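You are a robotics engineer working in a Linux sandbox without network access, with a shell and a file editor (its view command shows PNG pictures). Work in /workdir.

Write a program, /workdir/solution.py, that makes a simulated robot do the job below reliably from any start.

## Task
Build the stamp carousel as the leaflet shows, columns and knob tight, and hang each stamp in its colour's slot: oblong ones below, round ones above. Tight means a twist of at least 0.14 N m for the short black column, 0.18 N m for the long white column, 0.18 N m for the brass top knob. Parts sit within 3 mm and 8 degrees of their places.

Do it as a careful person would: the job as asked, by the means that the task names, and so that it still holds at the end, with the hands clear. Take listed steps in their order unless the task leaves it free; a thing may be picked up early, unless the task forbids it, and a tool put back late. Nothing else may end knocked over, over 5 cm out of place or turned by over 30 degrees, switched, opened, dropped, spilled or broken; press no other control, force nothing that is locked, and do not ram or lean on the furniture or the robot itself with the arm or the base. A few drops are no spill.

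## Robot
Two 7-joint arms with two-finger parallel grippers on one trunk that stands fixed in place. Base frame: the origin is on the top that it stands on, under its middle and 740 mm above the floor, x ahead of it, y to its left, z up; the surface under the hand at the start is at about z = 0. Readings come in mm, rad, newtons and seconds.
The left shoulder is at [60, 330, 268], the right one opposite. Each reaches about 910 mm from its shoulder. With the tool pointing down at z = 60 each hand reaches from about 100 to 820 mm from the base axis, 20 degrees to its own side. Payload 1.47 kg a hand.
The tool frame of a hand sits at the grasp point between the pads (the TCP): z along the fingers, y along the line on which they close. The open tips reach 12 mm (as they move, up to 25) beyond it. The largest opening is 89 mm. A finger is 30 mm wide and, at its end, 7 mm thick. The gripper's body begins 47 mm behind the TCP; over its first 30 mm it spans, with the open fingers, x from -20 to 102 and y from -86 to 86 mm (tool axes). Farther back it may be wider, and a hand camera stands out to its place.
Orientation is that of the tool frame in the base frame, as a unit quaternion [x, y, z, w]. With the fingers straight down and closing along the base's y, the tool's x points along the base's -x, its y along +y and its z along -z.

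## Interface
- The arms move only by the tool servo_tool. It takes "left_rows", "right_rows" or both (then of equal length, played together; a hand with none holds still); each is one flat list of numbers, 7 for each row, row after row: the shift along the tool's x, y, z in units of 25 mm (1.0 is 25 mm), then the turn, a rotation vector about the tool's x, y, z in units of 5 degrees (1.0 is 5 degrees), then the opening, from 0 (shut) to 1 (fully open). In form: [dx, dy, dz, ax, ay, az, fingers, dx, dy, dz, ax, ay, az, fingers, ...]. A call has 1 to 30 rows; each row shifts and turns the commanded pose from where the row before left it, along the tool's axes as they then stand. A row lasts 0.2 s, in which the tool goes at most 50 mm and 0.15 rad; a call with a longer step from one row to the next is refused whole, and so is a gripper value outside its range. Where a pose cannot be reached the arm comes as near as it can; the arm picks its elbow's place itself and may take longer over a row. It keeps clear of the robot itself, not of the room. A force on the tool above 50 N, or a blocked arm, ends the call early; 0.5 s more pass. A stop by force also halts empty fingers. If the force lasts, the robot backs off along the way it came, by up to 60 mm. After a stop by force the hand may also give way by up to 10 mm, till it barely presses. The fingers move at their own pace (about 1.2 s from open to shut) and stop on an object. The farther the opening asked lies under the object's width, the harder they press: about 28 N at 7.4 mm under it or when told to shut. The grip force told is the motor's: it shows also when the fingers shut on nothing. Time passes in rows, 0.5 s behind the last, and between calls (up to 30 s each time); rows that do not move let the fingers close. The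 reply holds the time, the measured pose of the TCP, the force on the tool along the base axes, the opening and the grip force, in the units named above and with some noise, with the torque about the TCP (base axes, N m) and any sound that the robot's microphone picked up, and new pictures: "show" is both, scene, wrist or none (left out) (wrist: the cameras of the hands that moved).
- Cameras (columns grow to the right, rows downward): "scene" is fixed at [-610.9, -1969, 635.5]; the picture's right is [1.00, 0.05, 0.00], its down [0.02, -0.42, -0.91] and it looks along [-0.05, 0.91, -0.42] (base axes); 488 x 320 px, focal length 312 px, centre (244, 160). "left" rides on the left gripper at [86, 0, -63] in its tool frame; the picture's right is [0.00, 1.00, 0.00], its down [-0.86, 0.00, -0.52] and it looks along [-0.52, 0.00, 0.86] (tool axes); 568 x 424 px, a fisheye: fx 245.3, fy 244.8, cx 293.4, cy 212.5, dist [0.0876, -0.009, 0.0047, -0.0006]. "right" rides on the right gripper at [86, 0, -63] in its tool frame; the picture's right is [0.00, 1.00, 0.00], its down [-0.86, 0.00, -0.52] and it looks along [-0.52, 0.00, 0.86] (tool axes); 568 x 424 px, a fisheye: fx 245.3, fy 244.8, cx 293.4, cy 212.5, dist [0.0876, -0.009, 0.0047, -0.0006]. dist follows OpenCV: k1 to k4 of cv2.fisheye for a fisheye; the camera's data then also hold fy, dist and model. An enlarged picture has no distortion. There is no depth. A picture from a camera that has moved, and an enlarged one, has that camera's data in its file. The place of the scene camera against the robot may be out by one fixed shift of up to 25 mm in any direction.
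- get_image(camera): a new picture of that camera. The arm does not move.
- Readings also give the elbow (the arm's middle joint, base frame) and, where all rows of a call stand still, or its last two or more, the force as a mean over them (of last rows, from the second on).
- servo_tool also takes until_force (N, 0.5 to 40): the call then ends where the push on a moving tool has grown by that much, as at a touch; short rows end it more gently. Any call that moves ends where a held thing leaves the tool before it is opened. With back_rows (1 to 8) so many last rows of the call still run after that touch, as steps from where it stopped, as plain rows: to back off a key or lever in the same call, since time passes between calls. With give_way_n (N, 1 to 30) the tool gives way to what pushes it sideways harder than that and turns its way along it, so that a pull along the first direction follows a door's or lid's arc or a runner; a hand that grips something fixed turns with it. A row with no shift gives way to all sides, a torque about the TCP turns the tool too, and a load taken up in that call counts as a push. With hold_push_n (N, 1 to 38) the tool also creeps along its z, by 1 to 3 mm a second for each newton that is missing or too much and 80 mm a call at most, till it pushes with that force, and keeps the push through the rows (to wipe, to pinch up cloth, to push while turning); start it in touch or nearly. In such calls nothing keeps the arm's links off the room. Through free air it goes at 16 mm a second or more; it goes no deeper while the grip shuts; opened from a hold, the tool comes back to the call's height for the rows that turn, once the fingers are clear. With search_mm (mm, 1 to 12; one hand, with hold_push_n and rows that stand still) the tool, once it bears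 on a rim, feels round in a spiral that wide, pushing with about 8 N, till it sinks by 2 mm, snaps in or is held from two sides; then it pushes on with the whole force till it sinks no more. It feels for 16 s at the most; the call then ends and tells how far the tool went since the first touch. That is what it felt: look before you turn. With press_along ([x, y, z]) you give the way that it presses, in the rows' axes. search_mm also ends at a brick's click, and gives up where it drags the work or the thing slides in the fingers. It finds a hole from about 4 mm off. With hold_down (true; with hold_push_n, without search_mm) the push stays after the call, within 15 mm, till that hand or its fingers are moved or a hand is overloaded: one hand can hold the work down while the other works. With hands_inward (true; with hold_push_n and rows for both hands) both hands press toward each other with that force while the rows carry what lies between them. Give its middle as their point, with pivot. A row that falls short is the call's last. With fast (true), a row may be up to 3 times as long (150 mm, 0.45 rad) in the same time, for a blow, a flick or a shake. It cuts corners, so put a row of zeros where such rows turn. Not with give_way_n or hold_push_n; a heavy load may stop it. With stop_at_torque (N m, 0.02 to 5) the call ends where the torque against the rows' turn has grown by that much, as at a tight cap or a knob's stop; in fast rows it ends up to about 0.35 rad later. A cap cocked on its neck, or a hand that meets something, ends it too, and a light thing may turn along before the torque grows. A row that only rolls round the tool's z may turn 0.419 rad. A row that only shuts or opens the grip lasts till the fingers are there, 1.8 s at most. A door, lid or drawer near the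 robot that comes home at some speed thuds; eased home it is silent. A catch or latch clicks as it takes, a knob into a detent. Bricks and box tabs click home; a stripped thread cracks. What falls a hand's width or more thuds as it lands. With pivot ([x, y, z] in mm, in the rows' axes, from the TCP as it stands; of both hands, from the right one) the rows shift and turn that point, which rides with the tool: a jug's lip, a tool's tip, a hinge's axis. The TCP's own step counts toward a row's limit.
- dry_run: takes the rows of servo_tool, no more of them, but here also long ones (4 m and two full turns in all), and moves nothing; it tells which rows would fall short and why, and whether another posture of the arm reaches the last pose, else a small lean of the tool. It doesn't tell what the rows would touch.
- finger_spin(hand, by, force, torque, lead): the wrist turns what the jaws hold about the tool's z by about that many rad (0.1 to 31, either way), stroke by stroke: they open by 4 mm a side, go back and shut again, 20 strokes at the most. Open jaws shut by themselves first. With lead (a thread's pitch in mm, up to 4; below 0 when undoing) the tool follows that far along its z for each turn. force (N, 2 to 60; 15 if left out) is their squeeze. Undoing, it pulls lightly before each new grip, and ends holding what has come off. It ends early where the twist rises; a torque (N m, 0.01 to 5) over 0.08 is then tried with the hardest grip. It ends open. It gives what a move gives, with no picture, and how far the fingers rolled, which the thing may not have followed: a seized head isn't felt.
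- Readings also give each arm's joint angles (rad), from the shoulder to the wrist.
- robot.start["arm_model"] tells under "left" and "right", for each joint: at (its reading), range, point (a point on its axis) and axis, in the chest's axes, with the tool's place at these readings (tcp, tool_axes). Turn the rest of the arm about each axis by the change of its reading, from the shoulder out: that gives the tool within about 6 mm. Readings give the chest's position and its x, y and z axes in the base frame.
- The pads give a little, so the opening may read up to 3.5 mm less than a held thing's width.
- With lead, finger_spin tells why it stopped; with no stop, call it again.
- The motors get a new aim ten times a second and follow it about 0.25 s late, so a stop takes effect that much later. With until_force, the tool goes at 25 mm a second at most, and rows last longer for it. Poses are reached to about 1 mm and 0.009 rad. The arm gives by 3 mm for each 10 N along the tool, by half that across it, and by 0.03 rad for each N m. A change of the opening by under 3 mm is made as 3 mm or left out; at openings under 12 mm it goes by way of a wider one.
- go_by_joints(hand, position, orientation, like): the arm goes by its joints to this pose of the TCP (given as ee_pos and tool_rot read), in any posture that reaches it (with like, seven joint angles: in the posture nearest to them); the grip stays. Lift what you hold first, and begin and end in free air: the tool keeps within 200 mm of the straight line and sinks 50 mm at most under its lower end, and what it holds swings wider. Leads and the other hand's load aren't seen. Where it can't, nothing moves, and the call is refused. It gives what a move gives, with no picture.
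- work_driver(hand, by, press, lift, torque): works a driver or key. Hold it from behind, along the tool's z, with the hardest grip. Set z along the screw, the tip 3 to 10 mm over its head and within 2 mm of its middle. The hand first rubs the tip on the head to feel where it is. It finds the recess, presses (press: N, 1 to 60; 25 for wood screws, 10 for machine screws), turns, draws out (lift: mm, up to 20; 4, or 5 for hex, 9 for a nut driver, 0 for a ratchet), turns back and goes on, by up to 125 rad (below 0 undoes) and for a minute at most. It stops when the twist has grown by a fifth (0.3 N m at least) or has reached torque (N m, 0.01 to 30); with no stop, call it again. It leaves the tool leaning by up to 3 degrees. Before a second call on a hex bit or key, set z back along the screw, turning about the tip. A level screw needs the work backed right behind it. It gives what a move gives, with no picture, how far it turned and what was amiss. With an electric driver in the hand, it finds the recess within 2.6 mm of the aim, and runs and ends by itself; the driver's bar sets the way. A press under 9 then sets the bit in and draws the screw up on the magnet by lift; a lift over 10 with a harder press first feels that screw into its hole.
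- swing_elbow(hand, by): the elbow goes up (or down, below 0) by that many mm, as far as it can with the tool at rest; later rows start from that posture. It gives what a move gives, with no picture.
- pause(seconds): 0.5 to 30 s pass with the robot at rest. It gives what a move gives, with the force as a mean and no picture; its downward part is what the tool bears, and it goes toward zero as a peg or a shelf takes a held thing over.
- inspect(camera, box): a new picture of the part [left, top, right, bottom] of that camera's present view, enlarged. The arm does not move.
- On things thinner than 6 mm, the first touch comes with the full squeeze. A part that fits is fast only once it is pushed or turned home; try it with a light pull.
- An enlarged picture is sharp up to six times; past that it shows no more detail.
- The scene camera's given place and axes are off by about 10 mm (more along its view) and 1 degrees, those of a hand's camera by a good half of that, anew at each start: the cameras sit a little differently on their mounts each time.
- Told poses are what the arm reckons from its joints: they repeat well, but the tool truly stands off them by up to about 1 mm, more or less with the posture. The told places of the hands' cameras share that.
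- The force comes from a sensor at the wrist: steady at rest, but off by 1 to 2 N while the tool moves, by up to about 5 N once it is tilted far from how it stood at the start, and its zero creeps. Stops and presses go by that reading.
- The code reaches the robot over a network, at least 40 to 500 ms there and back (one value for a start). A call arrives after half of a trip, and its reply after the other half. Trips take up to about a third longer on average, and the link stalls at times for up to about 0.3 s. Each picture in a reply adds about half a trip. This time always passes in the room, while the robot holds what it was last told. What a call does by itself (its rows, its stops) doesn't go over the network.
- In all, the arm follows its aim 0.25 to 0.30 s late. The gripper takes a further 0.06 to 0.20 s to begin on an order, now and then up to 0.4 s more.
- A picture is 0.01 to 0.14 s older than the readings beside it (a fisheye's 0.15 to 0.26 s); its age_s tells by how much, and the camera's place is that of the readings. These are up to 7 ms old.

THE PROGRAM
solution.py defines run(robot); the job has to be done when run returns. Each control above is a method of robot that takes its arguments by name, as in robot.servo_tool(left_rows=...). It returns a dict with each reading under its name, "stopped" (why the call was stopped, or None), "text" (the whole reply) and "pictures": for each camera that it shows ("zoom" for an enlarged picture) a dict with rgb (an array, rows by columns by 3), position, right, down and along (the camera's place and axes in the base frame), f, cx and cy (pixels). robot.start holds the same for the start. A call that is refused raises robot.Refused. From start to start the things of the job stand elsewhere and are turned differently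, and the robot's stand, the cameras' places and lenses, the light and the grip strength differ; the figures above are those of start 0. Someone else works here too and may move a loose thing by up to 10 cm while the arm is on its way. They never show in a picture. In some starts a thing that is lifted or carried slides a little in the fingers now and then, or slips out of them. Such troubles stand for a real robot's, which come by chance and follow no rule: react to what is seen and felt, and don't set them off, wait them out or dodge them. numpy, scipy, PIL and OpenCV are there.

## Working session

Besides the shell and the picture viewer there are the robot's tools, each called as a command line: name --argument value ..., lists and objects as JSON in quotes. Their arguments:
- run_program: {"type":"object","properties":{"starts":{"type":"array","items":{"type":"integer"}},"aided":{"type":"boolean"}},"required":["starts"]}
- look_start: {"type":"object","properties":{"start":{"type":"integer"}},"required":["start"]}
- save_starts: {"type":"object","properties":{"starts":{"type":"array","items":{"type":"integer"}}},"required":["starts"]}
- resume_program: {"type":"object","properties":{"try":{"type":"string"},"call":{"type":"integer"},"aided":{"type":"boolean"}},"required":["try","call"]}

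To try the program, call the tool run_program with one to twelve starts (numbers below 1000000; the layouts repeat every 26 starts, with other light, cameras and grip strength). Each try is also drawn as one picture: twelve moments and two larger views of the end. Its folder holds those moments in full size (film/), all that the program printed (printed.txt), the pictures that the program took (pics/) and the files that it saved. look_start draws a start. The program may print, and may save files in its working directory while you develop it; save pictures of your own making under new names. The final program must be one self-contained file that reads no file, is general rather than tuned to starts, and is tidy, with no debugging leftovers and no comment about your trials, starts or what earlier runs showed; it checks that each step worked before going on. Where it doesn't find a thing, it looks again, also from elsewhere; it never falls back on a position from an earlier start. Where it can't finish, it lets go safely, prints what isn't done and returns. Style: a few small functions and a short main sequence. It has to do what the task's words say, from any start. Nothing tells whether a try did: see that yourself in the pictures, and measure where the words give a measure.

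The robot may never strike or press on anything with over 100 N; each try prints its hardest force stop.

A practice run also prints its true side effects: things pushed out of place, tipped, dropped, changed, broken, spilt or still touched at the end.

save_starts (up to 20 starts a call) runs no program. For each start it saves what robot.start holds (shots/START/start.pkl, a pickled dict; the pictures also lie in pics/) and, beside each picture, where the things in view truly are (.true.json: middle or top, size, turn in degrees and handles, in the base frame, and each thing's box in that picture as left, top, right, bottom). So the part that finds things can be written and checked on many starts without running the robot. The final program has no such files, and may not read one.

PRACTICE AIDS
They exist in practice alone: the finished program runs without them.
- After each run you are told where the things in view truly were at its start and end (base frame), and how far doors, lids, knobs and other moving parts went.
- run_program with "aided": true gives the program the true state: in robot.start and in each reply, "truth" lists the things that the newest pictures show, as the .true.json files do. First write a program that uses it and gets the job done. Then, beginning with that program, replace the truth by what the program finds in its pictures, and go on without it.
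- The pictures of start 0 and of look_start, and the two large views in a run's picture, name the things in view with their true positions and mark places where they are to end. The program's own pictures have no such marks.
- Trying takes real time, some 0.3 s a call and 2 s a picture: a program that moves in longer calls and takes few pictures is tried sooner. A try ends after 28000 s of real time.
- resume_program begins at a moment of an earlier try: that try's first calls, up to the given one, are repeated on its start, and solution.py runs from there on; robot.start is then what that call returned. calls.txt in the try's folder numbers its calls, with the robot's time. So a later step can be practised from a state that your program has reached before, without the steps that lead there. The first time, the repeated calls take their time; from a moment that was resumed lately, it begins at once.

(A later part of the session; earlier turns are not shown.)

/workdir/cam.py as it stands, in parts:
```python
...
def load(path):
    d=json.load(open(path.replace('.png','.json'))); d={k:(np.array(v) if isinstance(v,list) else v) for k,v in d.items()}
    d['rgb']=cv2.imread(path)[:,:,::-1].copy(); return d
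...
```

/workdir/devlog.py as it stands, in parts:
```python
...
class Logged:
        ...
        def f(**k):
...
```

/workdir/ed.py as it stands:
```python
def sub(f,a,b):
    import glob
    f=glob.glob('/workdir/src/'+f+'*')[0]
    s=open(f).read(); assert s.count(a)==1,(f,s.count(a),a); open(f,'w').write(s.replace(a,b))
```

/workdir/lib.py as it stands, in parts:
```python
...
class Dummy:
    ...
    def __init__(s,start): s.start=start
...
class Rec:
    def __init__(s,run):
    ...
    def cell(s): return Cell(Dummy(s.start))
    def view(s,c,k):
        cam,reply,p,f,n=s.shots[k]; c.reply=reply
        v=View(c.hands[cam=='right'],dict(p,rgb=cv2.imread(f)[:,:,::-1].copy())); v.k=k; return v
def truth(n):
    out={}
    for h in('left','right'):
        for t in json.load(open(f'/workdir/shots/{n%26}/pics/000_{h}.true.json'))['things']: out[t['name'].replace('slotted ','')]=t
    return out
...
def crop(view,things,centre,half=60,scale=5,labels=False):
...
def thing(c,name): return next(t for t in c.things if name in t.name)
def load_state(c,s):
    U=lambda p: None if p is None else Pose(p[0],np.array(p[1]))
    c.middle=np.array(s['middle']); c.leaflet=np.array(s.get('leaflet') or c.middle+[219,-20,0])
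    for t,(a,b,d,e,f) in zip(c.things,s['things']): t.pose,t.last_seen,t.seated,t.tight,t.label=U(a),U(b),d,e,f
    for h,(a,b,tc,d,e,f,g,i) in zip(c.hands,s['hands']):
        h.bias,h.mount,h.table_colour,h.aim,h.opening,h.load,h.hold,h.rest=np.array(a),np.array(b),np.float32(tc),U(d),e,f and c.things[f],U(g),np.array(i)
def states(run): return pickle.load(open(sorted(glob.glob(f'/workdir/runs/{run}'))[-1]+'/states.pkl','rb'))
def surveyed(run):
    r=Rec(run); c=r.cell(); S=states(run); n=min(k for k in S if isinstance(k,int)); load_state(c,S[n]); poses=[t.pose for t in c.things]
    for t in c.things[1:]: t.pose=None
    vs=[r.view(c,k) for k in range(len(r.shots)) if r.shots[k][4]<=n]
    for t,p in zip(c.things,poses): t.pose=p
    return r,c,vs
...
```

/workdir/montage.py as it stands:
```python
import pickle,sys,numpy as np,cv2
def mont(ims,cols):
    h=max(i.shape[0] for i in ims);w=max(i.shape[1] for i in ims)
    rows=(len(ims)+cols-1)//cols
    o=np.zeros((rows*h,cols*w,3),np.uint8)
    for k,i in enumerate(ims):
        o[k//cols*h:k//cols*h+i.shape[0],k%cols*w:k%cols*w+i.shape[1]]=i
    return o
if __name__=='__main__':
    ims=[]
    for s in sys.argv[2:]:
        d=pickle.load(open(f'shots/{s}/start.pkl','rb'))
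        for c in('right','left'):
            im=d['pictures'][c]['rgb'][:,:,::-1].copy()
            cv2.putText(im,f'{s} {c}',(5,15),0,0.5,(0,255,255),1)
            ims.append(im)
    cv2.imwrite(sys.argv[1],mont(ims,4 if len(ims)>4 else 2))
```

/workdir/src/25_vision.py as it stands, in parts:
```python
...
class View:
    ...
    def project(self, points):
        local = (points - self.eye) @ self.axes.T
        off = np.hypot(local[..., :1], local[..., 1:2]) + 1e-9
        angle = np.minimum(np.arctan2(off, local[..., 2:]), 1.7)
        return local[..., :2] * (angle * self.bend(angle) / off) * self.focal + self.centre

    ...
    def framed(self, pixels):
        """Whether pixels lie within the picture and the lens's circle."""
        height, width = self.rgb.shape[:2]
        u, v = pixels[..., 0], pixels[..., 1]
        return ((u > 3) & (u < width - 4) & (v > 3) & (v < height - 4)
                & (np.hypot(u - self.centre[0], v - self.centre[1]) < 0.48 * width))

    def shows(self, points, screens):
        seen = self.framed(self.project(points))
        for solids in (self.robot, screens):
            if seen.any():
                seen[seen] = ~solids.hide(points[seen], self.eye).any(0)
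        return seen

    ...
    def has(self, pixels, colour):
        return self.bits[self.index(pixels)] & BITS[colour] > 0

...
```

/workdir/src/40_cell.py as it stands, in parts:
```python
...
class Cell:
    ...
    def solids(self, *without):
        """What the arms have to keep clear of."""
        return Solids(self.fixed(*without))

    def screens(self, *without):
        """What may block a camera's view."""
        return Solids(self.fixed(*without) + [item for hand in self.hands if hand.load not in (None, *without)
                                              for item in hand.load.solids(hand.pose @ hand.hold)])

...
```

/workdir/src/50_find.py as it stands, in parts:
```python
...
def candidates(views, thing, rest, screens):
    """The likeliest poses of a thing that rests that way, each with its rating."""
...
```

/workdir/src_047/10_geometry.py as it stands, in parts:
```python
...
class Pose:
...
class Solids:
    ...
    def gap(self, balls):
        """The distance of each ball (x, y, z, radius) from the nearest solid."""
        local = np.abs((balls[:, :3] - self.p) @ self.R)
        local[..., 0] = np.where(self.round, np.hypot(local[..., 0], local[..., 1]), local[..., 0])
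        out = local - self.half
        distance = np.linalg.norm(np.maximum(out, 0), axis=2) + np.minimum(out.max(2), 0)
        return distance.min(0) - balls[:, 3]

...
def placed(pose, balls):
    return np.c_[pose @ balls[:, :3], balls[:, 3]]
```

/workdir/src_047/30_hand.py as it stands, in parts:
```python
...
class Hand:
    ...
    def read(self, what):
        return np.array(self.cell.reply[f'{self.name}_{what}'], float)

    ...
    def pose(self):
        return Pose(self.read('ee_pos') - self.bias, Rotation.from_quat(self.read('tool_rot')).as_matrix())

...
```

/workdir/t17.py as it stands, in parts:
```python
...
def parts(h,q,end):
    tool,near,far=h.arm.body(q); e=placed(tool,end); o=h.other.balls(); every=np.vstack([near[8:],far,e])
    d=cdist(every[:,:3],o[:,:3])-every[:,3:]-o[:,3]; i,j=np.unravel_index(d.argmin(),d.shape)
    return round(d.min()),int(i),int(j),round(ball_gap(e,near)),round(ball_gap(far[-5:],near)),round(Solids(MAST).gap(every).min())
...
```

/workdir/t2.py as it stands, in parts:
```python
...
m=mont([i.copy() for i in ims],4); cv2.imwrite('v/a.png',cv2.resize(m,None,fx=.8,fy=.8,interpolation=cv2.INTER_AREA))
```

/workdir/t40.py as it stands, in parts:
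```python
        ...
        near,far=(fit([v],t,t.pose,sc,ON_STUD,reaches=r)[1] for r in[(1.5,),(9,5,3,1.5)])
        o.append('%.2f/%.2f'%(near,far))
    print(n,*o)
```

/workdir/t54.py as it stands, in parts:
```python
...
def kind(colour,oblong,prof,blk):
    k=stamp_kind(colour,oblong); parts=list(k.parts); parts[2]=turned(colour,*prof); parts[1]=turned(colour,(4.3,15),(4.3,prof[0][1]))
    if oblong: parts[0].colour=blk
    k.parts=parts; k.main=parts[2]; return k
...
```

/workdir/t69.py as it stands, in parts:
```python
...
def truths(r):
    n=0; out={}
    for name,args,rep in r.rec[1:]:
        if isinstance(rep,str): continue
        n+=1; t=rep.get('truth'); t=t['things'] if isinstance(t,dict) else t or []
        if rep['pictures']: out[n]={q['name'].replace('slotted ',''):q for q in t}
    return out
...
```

View /workdir/v/a.png

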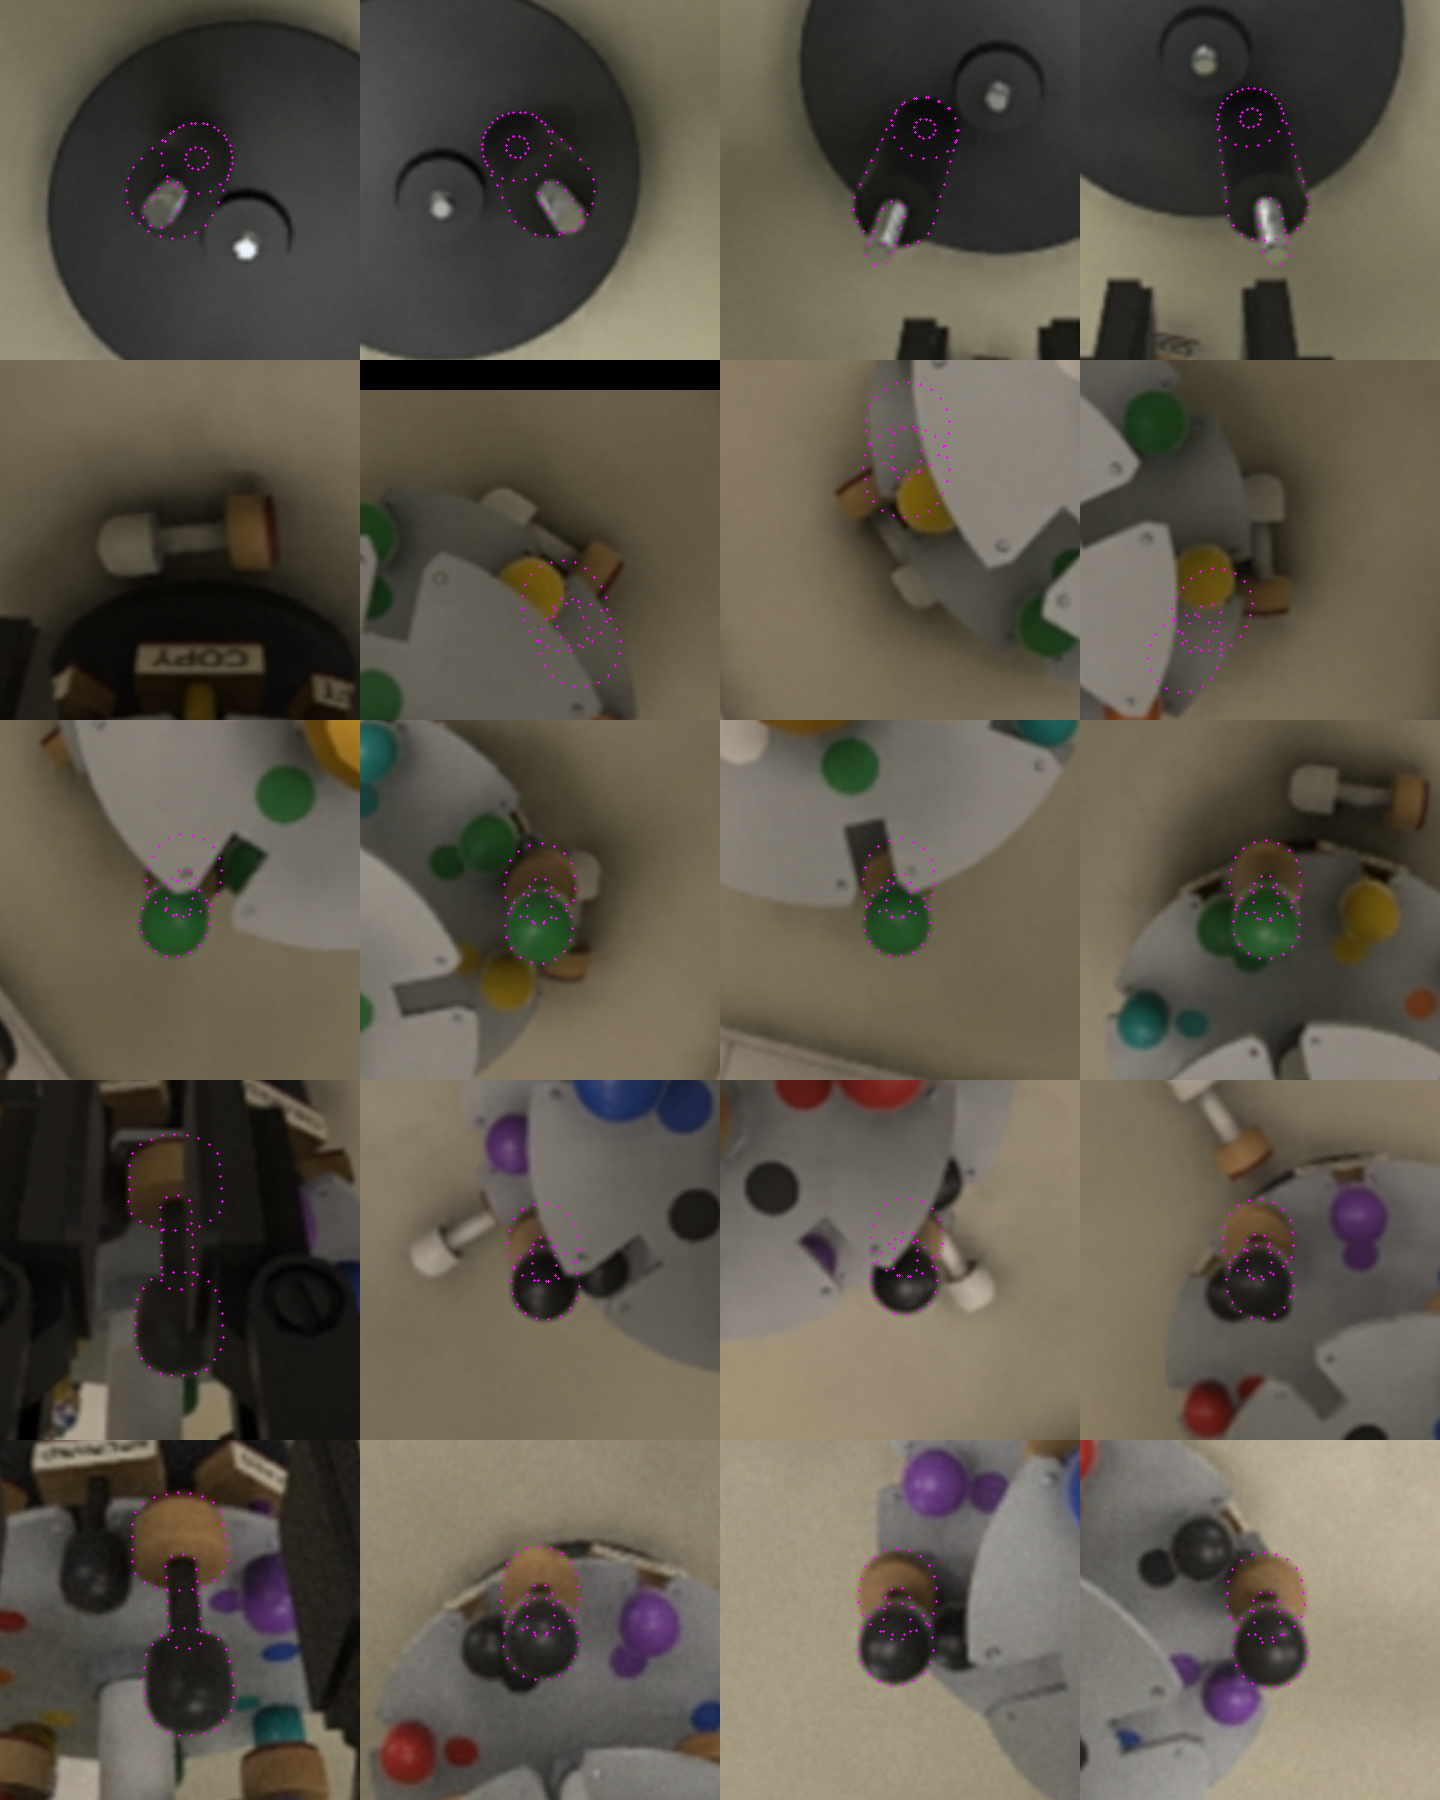

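```bash
cd /workdir; grep -n "search white\|!!\|== locate" runs/047_start89/log.txt | cut -c1-140 | head -30; python3 t76.py 047_start89; cat > t77.py <<'E'
from lib import *
from t69 import truths
import sys
ims=[]
for run,st,nxt,name in[('048_start87',205,270,'white round stamp'),('047_start89',*map(int,sys.argv[1:3]),'white round stamp'),('049_start93',290,364,'white round stamp')]:
    r=Rec(run); T=truths(r); S=states(run); c=r.cell(); load_state(c,S[min(k for k in S if isinstance(k,int) and k>=st)]); t=thing(c,name); vs=[r.view(c,k) for k in range(len(r.shots)) if st<r.shots[k][4]<=nxt]
    tr=next((T[k][name] for k in sorted(T) if st<k<=nxt and name in T[k]),None); m=np.array(tr['centre'],float); t.pose=None
    for v in sorted(vs,key=lambda v:np.linalg.norm(v.eye-m)-1000*v.shows(m[None],c.screens())[0])[:4]: ims.append(crop(v,[],m,45,4,labels=True))
cv2.imwrite('v/a.png',np.vstack([np.hstack(ims[k:k+2]) for k in range(0,len(ims),2)]))
E
python3 t77.py 0 111
```

```text
54:# search white round stamp LOST 0.31 0.31 0.31 0.31 0.31 0.31 0.31 0.31 0.31 0.31 0.31 0.31 0.31 0.31 0.31 0.31 0.30 0.30 0.15 0.15 0.13 
60:# == locate white round stamp
70:# search white round stamp LOST 0.30 0.26 0.22 0.21 0.19 0.17 0.14 0.14 0.12 0.09 0.09 0.09 0.08 0.07 0.06 0.05 0.04 0.04 0.04 0.04 0.04 
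84:# search white round stamp LOST 0.18 0.18 0.09 0.08 0.08 0.07 0.07 0.07 0.07 0.07 0.07 0.06 0.04 0.03 0.02 0.02 0.00 0.00 0.00 0.00 0.00 
92:# search white round stamp LOST 0.35 0.35 0.34 0.34 0.34 0.34 0.34 0.34 0.34 0.34 0.33 0.33 0.33 0.33 0.33 0.33 0.33 0.33 0.20 0.14 0.12 
102:# search white round stamp LOST 0.35 0.35 0.34 0.34 0.34 0.34 0.34 0.34 0.34 0.34 0.33 0.33 0.33 0.33 0.33 0.33 0.33 0.33 0.20 0.19 0.14
103:# !! Trying again: the white round stamp is nowhere to be seen.
532:# !! Trying again: there is no free way for the left arm.
709:# == locate white round stamp
710:# search white round stamp LOST 
724:# search white round stamp LOST 0.11 0.11 0.08 0.08 0.05 0.05 0.04 0.04 0.04 0.00 0.00 0.00 0.00 0.00 0.00 0.00 0.00 0.00 0.00 0.00 0.00
732:# search white round stamp LOST 0.39 0.39 0.39 0.39 0.39 0.39 0.39 0.39 0.39 0.39 0.39 0.39 0.39 0.39 0.38 0.38 0.37 0.37 0.15 0.12 0.11
743:# search white round stamp [ 194.8 -357.6    0. ] ax[0. 0. 1.] yaw 0 lab 0.0 0.39* 0.39* 0.39 0.39 0.39 0.39 0.39 0.39 0.39 0.39 0.39 0.
811:# !! Trying again: there is no free way for the left arm.
816:# !! Trying again: there is no free way for the left arm.
837:# !! Trying again: there is no free way for the left arm.
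842:# !! Trying again: there is no free way for the left arm.
847:# !! Trying again: there is no free way for the left arm.
962:# !! The carousel is built and all stamps hang in their slots.
047_start89 56 white round stamp 17 views truth ([196.0, -356.0, 33.0], 0, 522)
047_start89 610 white round stamp 13 views truth ([196.0, -356.0, 33.0], 0, 521)
```

View /workdir/v/a.png

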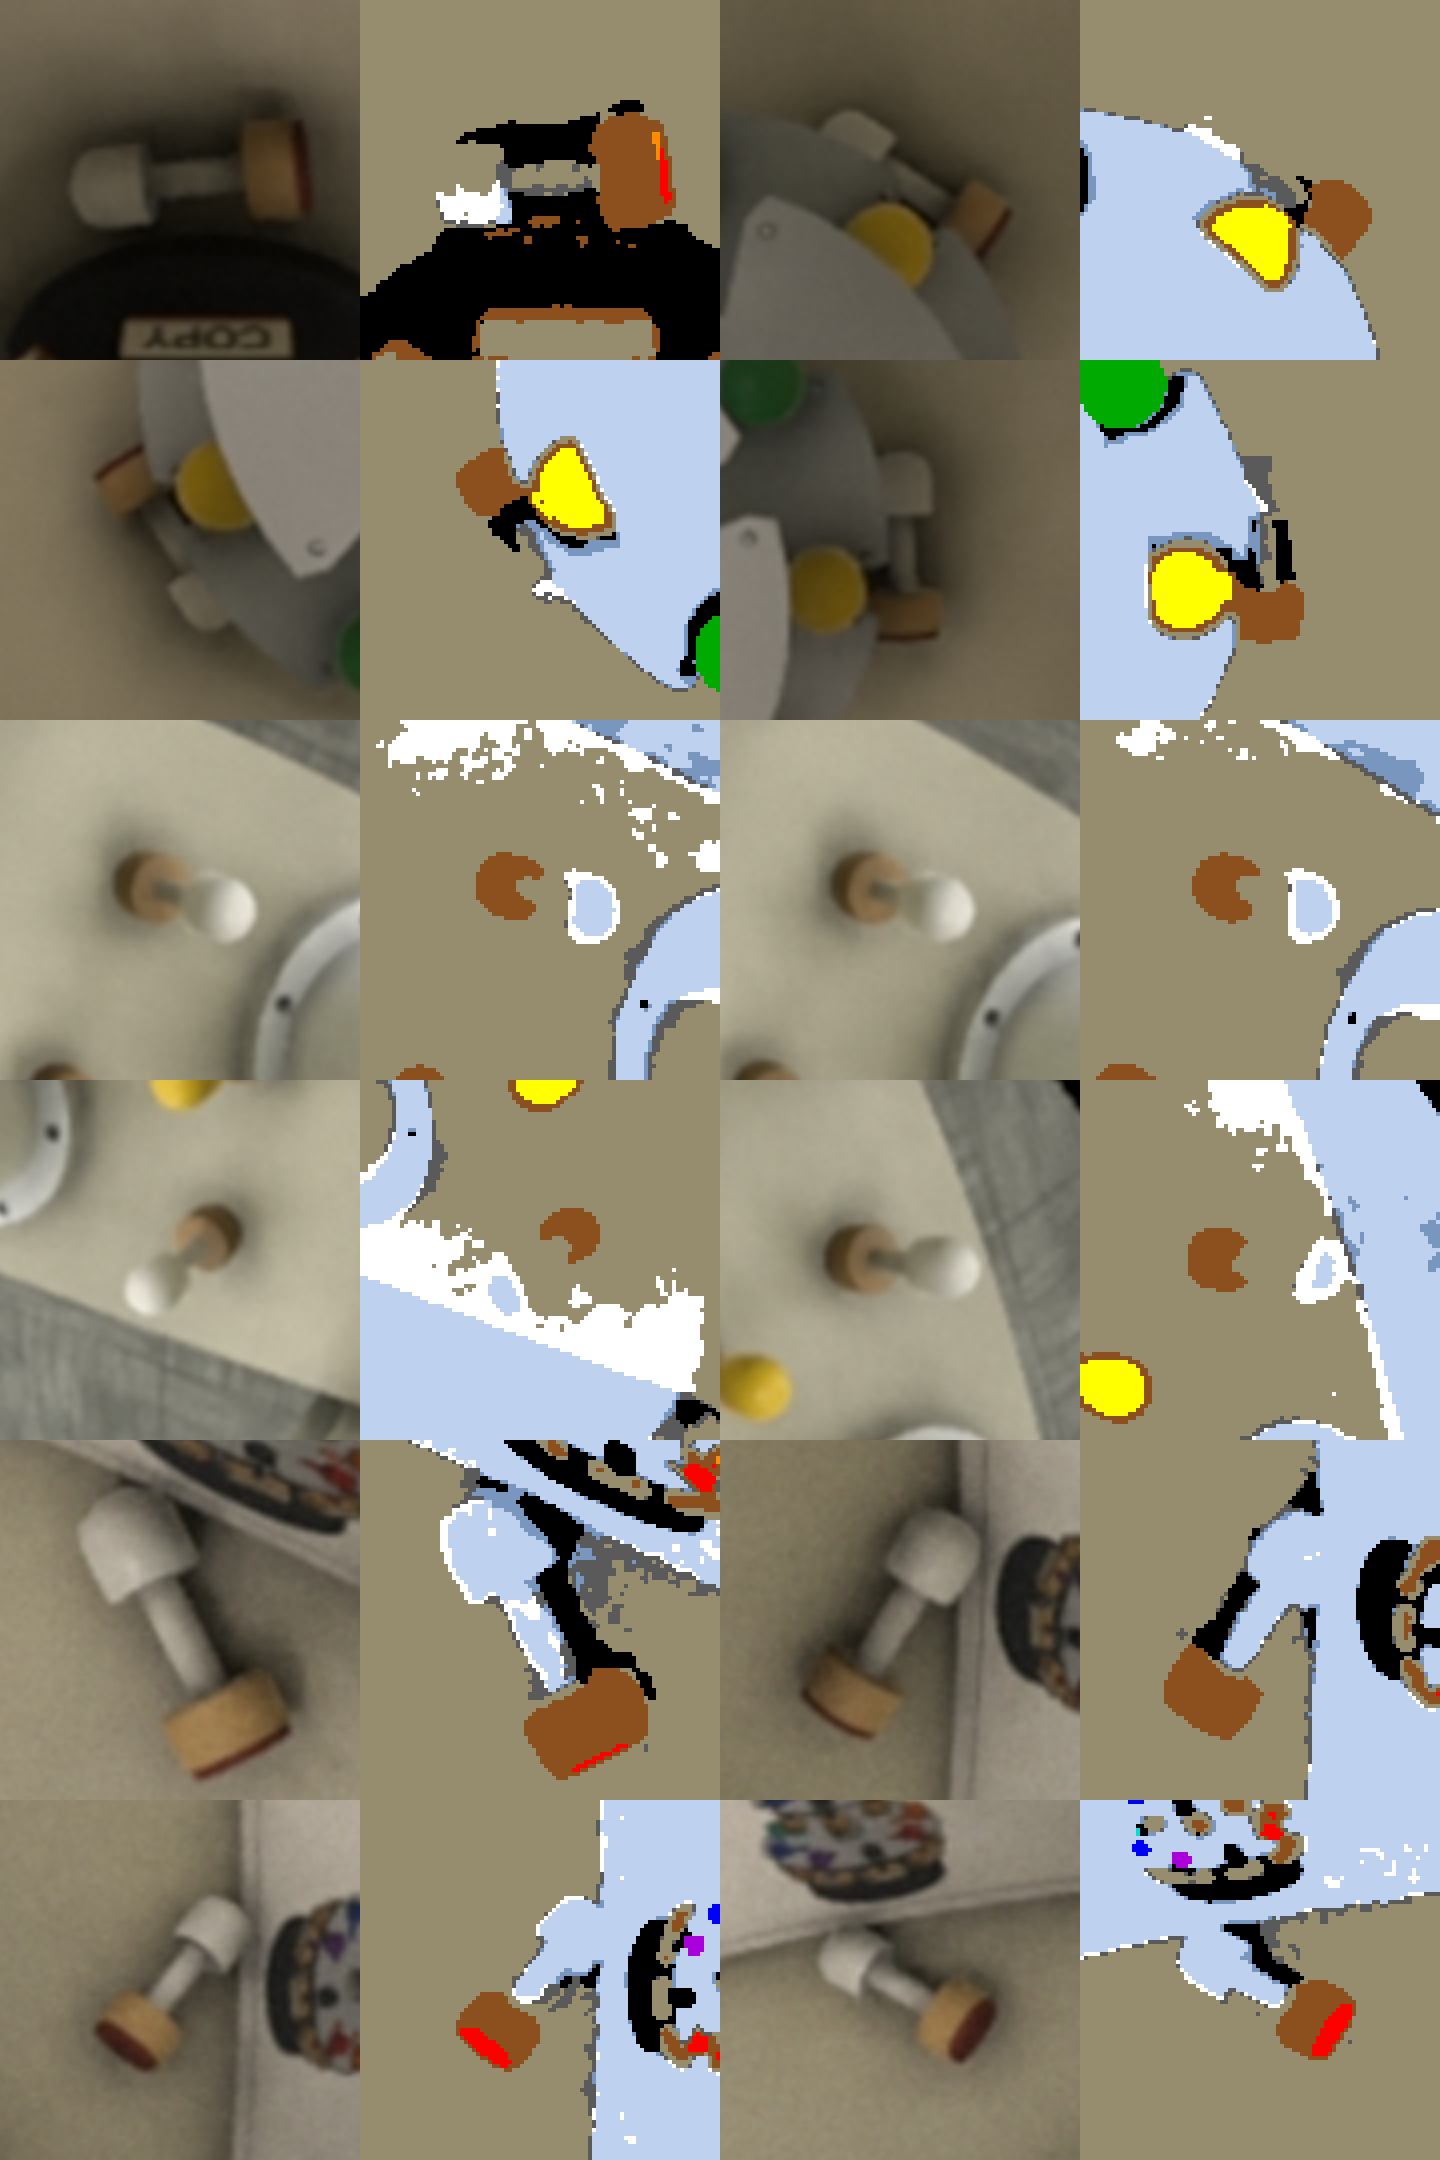

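```bash
cd /workdir; cat > t78.py <<'E'
import glob,re,collections,numpy as np
R=collections.defaultdict(list)
for d in sorted(glob.glob('runs/04[0-7]*')):
    L=open(d+'/log.txt').read().split('\n')
    k=[i for i,l in enumerate(L) if l.startswith('# leaflet')]
    if not k: continue
    for l in L[k[0]+1:k[0]+20]:
        m=re.match(r'# search (.*?) (LOST|\[).*?(\d\.\d\d)\*',l) or re.match(r'# search (.*?) (LOST) (\d\.\d\d)',l)
        if m: R[m[1]].append((float(m[3]),d[5:]))
for k,v in R.items(): v.sort(); print(f'{k:22s}',len(v),'med %.2f'%v[len(v)//2][0],*[f'{a}({b[:3]}_{b[9:]})' for a,b in v[:4]])
E
python3 t78.py; cat t63.py
```

```text
# margins of the survey's finds
from lib import *
import sys
runs={}
for d in sorted(glob.glob('runs/0[2-9]*')):
    if os.path.exists(d+'/states.pkl') and pickle.load(open(d+'/rec.pkl','rb'))[0][2]['t']==0: runs[int(d.split('start')[1])%26]=d[5:]
for n in sorted(runs)[int(sys.argv[1])::2]:
    r,c,vs=surveyed(runs[n])
    for t in c.things[1:]: t.pose=None
    c.leaflet=find_leaflet(c,vs); finds=search(c,vs,LIKELY); o=[]
    pickle.dump(({t.name:(t.pose.p,t.pose.R) for t in c.things[1:] if t.pose},c.middle,c.leaflet),open(f'found/all{n}.pkl','wb'))
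    for t in c.things[1:]:
        if not t.pose: o.append(t.name+' LOST'); continue
        m=t.kind.main.middle
        best=max(r for r,th,pp in finds if th is t and apart(pp.p,t.pose.p)<1e-6)
        other=max([r for r,th,pp in finds if th is t and (apart(pp@m,t.pose@m)>15 or pp.axis@t.pose.axis<.7)],default=0)
        if best<.5 or best-other<.2: o.append(f'{t.name[:9]} {best:.2f}/{other:.2f}')
    print(n,runs[n],*o,sep='; ',flush=True)Traceback (most recent call last):
  File "/workdir/t78.py", line 4, in <module>
    L=open(d+'/log.txt').read().split('\n')
      ~~~~^^^^^^^^^^^^^^
FileNotFoundError: [Errno 2] No such file or directory: 'runs/043_start14/log.txt'
```

```bash
cd /workdir; sed -i "s#    L=open(d+'/log.txt').read().split('.n')#    L=open(d+'/log.txt').read().split('\\\\n') if glob.glob(d+'/log.txt') else []#" t78.py; python3 t78.py
```

```text
short black column     21 med 0.71 0.59(047_93) 0.6(046_84) 0.64(042_75) 0.64(047_90)
large disc             21 med 0.67 0.52(046_83) 0.59(042_57) 0.6(042_66) 0.6(042_79)
long white column      21 med 0.63 0.43(042_70) 0.46(042_66) 0.47(042_75) 0.53(046_80)
red oblong stamp       21 med 0.70 0.55(042_56) 0.62(042_66) 0.64(046_80) 0.65(042_52)
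orange oblong stamp    21 med 0.67 0.52(047_89) 0.57(042_57) 0.57(042_70) 0.61(046_81)
yellow oblong stamp    21 med 0.71 0.54(046_86) 0.55(042_75) 0.57(047_94) 0.62(046_85)
green oblong stamp     21 med 0.64 0.54(047_87) 0.56(046_80) 0.59(042_56) 0.59(046_86)
teal oblong stamp      21 med 0.63 0.48(042_56) 0.55(042_77) 0.55(047_94) 0.56(042_79)
blue oblong stamp      21 med 0.65 0.36(046_83) 0.41(042_57) 0.53(047_93) 0.6(042_70)
purple oblong stamp    21 med 0.72 0.6(047_88) 0.62(046_81) 0.64(042_56) 0.66(042_66)
black oblong stamp     21 med 0.65 0.56(047_88) 0.6(046_80) 0.6(047_87) 0.62(042_79)
small disc             21 med 0.62 0.53(042_79) 0.54(042_66) 0.57(046_80) 0.58(046_81)
brass knob             21 med 0.81 0.68(042_70) 0.7(046_85) 0.7(047_88) 0.71(042_75)
red round stamp        21 med 0.78 0.64(047_88) 0.65(042_66) 0.71(046_80) 0.72(047_91)
white round stamp      21 med 0.53 0.31(047_89) 0.36(042_75) 0.45(042_70) 0.47(047_88)
green round stamp      21 med 0.78 0.57(046_81) 0.68(047_90) 0.68(047_93) 0.73(042_56)
yellow round stamp     21 med 0.81 0.66(047_90) 0.72(046_84) 0.74(047_94) 0.76(046_81)
blue round stamp       21 med 0.78 0.56(047_87) 0.66(042_77) 0.7(042_57) 0.7(047_89)
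black round stamp      21 med 0.75 0.65(046_85) 0.67(047_87) 0.67(047_94) 0.69(042_57)
```

```bash
cd /workdir; python3 - <<'E'
from ed import sub
sub('15','''    def __init__(self, parts, main, tips, width, marks=(), notches=(), labels=(), sides=(), rests=(Pose(),), turns=1):
        self.parts, self.main = parts, parts[main]
        self.marks, self.notches, self.labels = list(marks), list(notches), list(labels)
''','''    def __init__(self, parts, main, tips, width, marks=(), notches=(), labels=(), sides=(), rests=(Pose(),), turns=1):
        self.parts, self.main = parts, parts[main]
        self.marks, self.notches, self.labels = list(marks), list(notches), list(labels)
        self.faint = self.main.colour == 'white' and main > 0  # then it is told by the colour of its foot
        self.cues = [self.main, *self.marks[:1], *parts[:self.faint]]
''')
sub('50','''product(views, [thing.kind.main, *thing.kind.marks[:1]])''','''product(views, thing.kind.cues)''')
E
cat > t79.py <<'E'
from lib import *
import lib
from t69 import truths
import sys
def cases():
    for d in sorted(glob.glob('runs/04[2-7]*')):
        if os.path.exists(d+'/states.pkl') and pickle.load(open(d+'/rec.pkl','rb'))[0][2]['t']==0:
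            r,c,vs=surveyed(d[5:]); t=thing(c,'white round'); m=truth(int(d.split('start')[1])).get(t.name); m=t.pose@(32*Z) if t.pose else np.array(m['centre'],float); yield d[5:],c,t,vs,m
    for run,st,nxt in[('048_start87',205,270),('049_start93',290,364),('049_start93',415,440),('049_start93',468,490),('042_start52',535,580)]:
        r=Rec(run); T=truths(r); S=states(run); c=r.cell(); load_state(c,S[min(k for k in S if isinstance(k,int) and k>=st)]); t=thing(c,'white round'); nxt=min(k for k in S if isinstance(k,int) and k>st+2)
        vs=[r.view(c,k) for k in range(len(r.shots)) if st<r.shots[k][4]<=nxt]; yield f'{run}:{st}',c,t,vs,np.array(next((T[k][t.name] for k in sorted(T) if st<k<=nxt and t.name in T[k]))['centre'],float)
def lk(w):
  def likeness(view, kind, origins, axes):
    score, weight = 0, 0
    for part in kind.parts + kind.marks:
        probes = part.probes[::1 if part in kind.parts else 8]
        pixels = view.project(origins[..., None, :] + probes @ np.swapaxes(axes, -1, -2))
        shaded = 'table' if part.colour == 'white' else kind.main.colour
        match = np.maximum(view.has(pixels, part.colour), (w if part.colour=='white' else 0) * view.has(pixels, shaded))
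        share = 0.3 if min(part.half) < 4.5 and part is not kind.main else 1
        score, weight = score + share * np.where(view.framed(pixels), match, 0.5).mean(-1), weight + share
    return score / weight
  return likeness
def cs(views,thing,pose):
    return np.mean([lib.likeness(view, thing.kind, pose.p, pose.R) for view in views] or 0)
def cs2(views,thing,pose):
    if not views: return 0
    wood=np.mean([v.has(v.project(pose@thing.kind.parts[0].probes),'wood').mean() for v in views])
    return cs(views,thing,pose)*min(1.3,1.8*wood)
V=[(lib.likeness,lib.colour_score),(lk(.6),cs),(lk(.6),cs2)]
for i,(name,c,t,vs,m) in enumerate(cases()):
    if i%2!=int(sys.argv[1]): continue
    t.pose=None; o=[]
    for lib.likeness,lib.colour_score in V:
        F=[f for rest in t.kind.rests for f in candidates(vs,t,rest,c.screens()) if c.solids().gap(placed(f[1],t.kind.balls)).min()>-6]
        ok=[np.linalg.norm(p@(32*Z)-m)<7 for q,p in F]
        o.append('%.2f/%.2f'%(max([q for (q,p),k in zip(F,ok) if k],default=0),max([q for (q,p),k in zip(F,ok) if not k],default=0)))
    print(name,*o,flush=True)
E
(timeout 570 python3 t79.py 0 > v/o0.txt 2>&1 &  timeout 570 python3 t79.py 1 > v/o1.txt 2>&1; wait); cat v/o0.txt v/o1.txt
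```

```text
042_start52 0.55/0.16 0.56/0.17 0.72/0.21
042_start57 0.59/0.10 0.55/0.12 0.44/0.12
042_start70 0.45/0.20 0.47/0.15 0.61/0.19
042_start77 0.51/0.14 0.53/0.16 0.68/0.19
046_start80 0.49/0.25 0.53/0.27 0.69/0.35
046_start83 0.55/0.18 0.55/0.14 0.63/0.24
046_start85 0.57/0.16 0.59/0.18 0.76/0.27
047_start87 0.57/0.18 0.59/0.19 0.75/0.30
047_start89 0.31/0.21 0.39/0.21 0.50/0.27
047_start91 0.46/0.16 0.49/0.14 0.63/0.15
047_start94 0.56/0.17 0.58/0.17 0.75/0.22
049_start93:290 0.49/0.18 0.63/0.14 0.82/0.00
049_start93:468 0.58/0.11 0.58/0.13 0.70/0.08
042_start56 0.68/0.14 0.66/0.18 0.86/0.24
042_start66 0.54/0.20 0.57/0.22 0.71/0.29
042_start75 0.34/0.24 0.44/0.26 0.57/0.33
042_start79 0.76/0.20 0.74/0.21 0.96/0.27
046_start81 0.61/0.21 0.62/0.22 0.81/0.24
046_start84 0.53/0.12 0.52/0.13 0.61/0.14
046_start86 0.52/0.20 0.55/0.24 0.71/0.31
047_start88 0.48/0.19 0.49/0.21 0.45/0.20
047_start90 0.56/0.25 0.57/0.17 0.68/0.18
047_start93 0.57/0.21 0.58/0.22 0.75/0.29
048_start87:205 0.32/0.12 0.38/0.21 0.50/0.27
049_start93:415 0.62/0.13 0.62/0.13 0.78/0.11
042_start52:535 0.48/0.18 0.48/0.19 0.42/0.19
```

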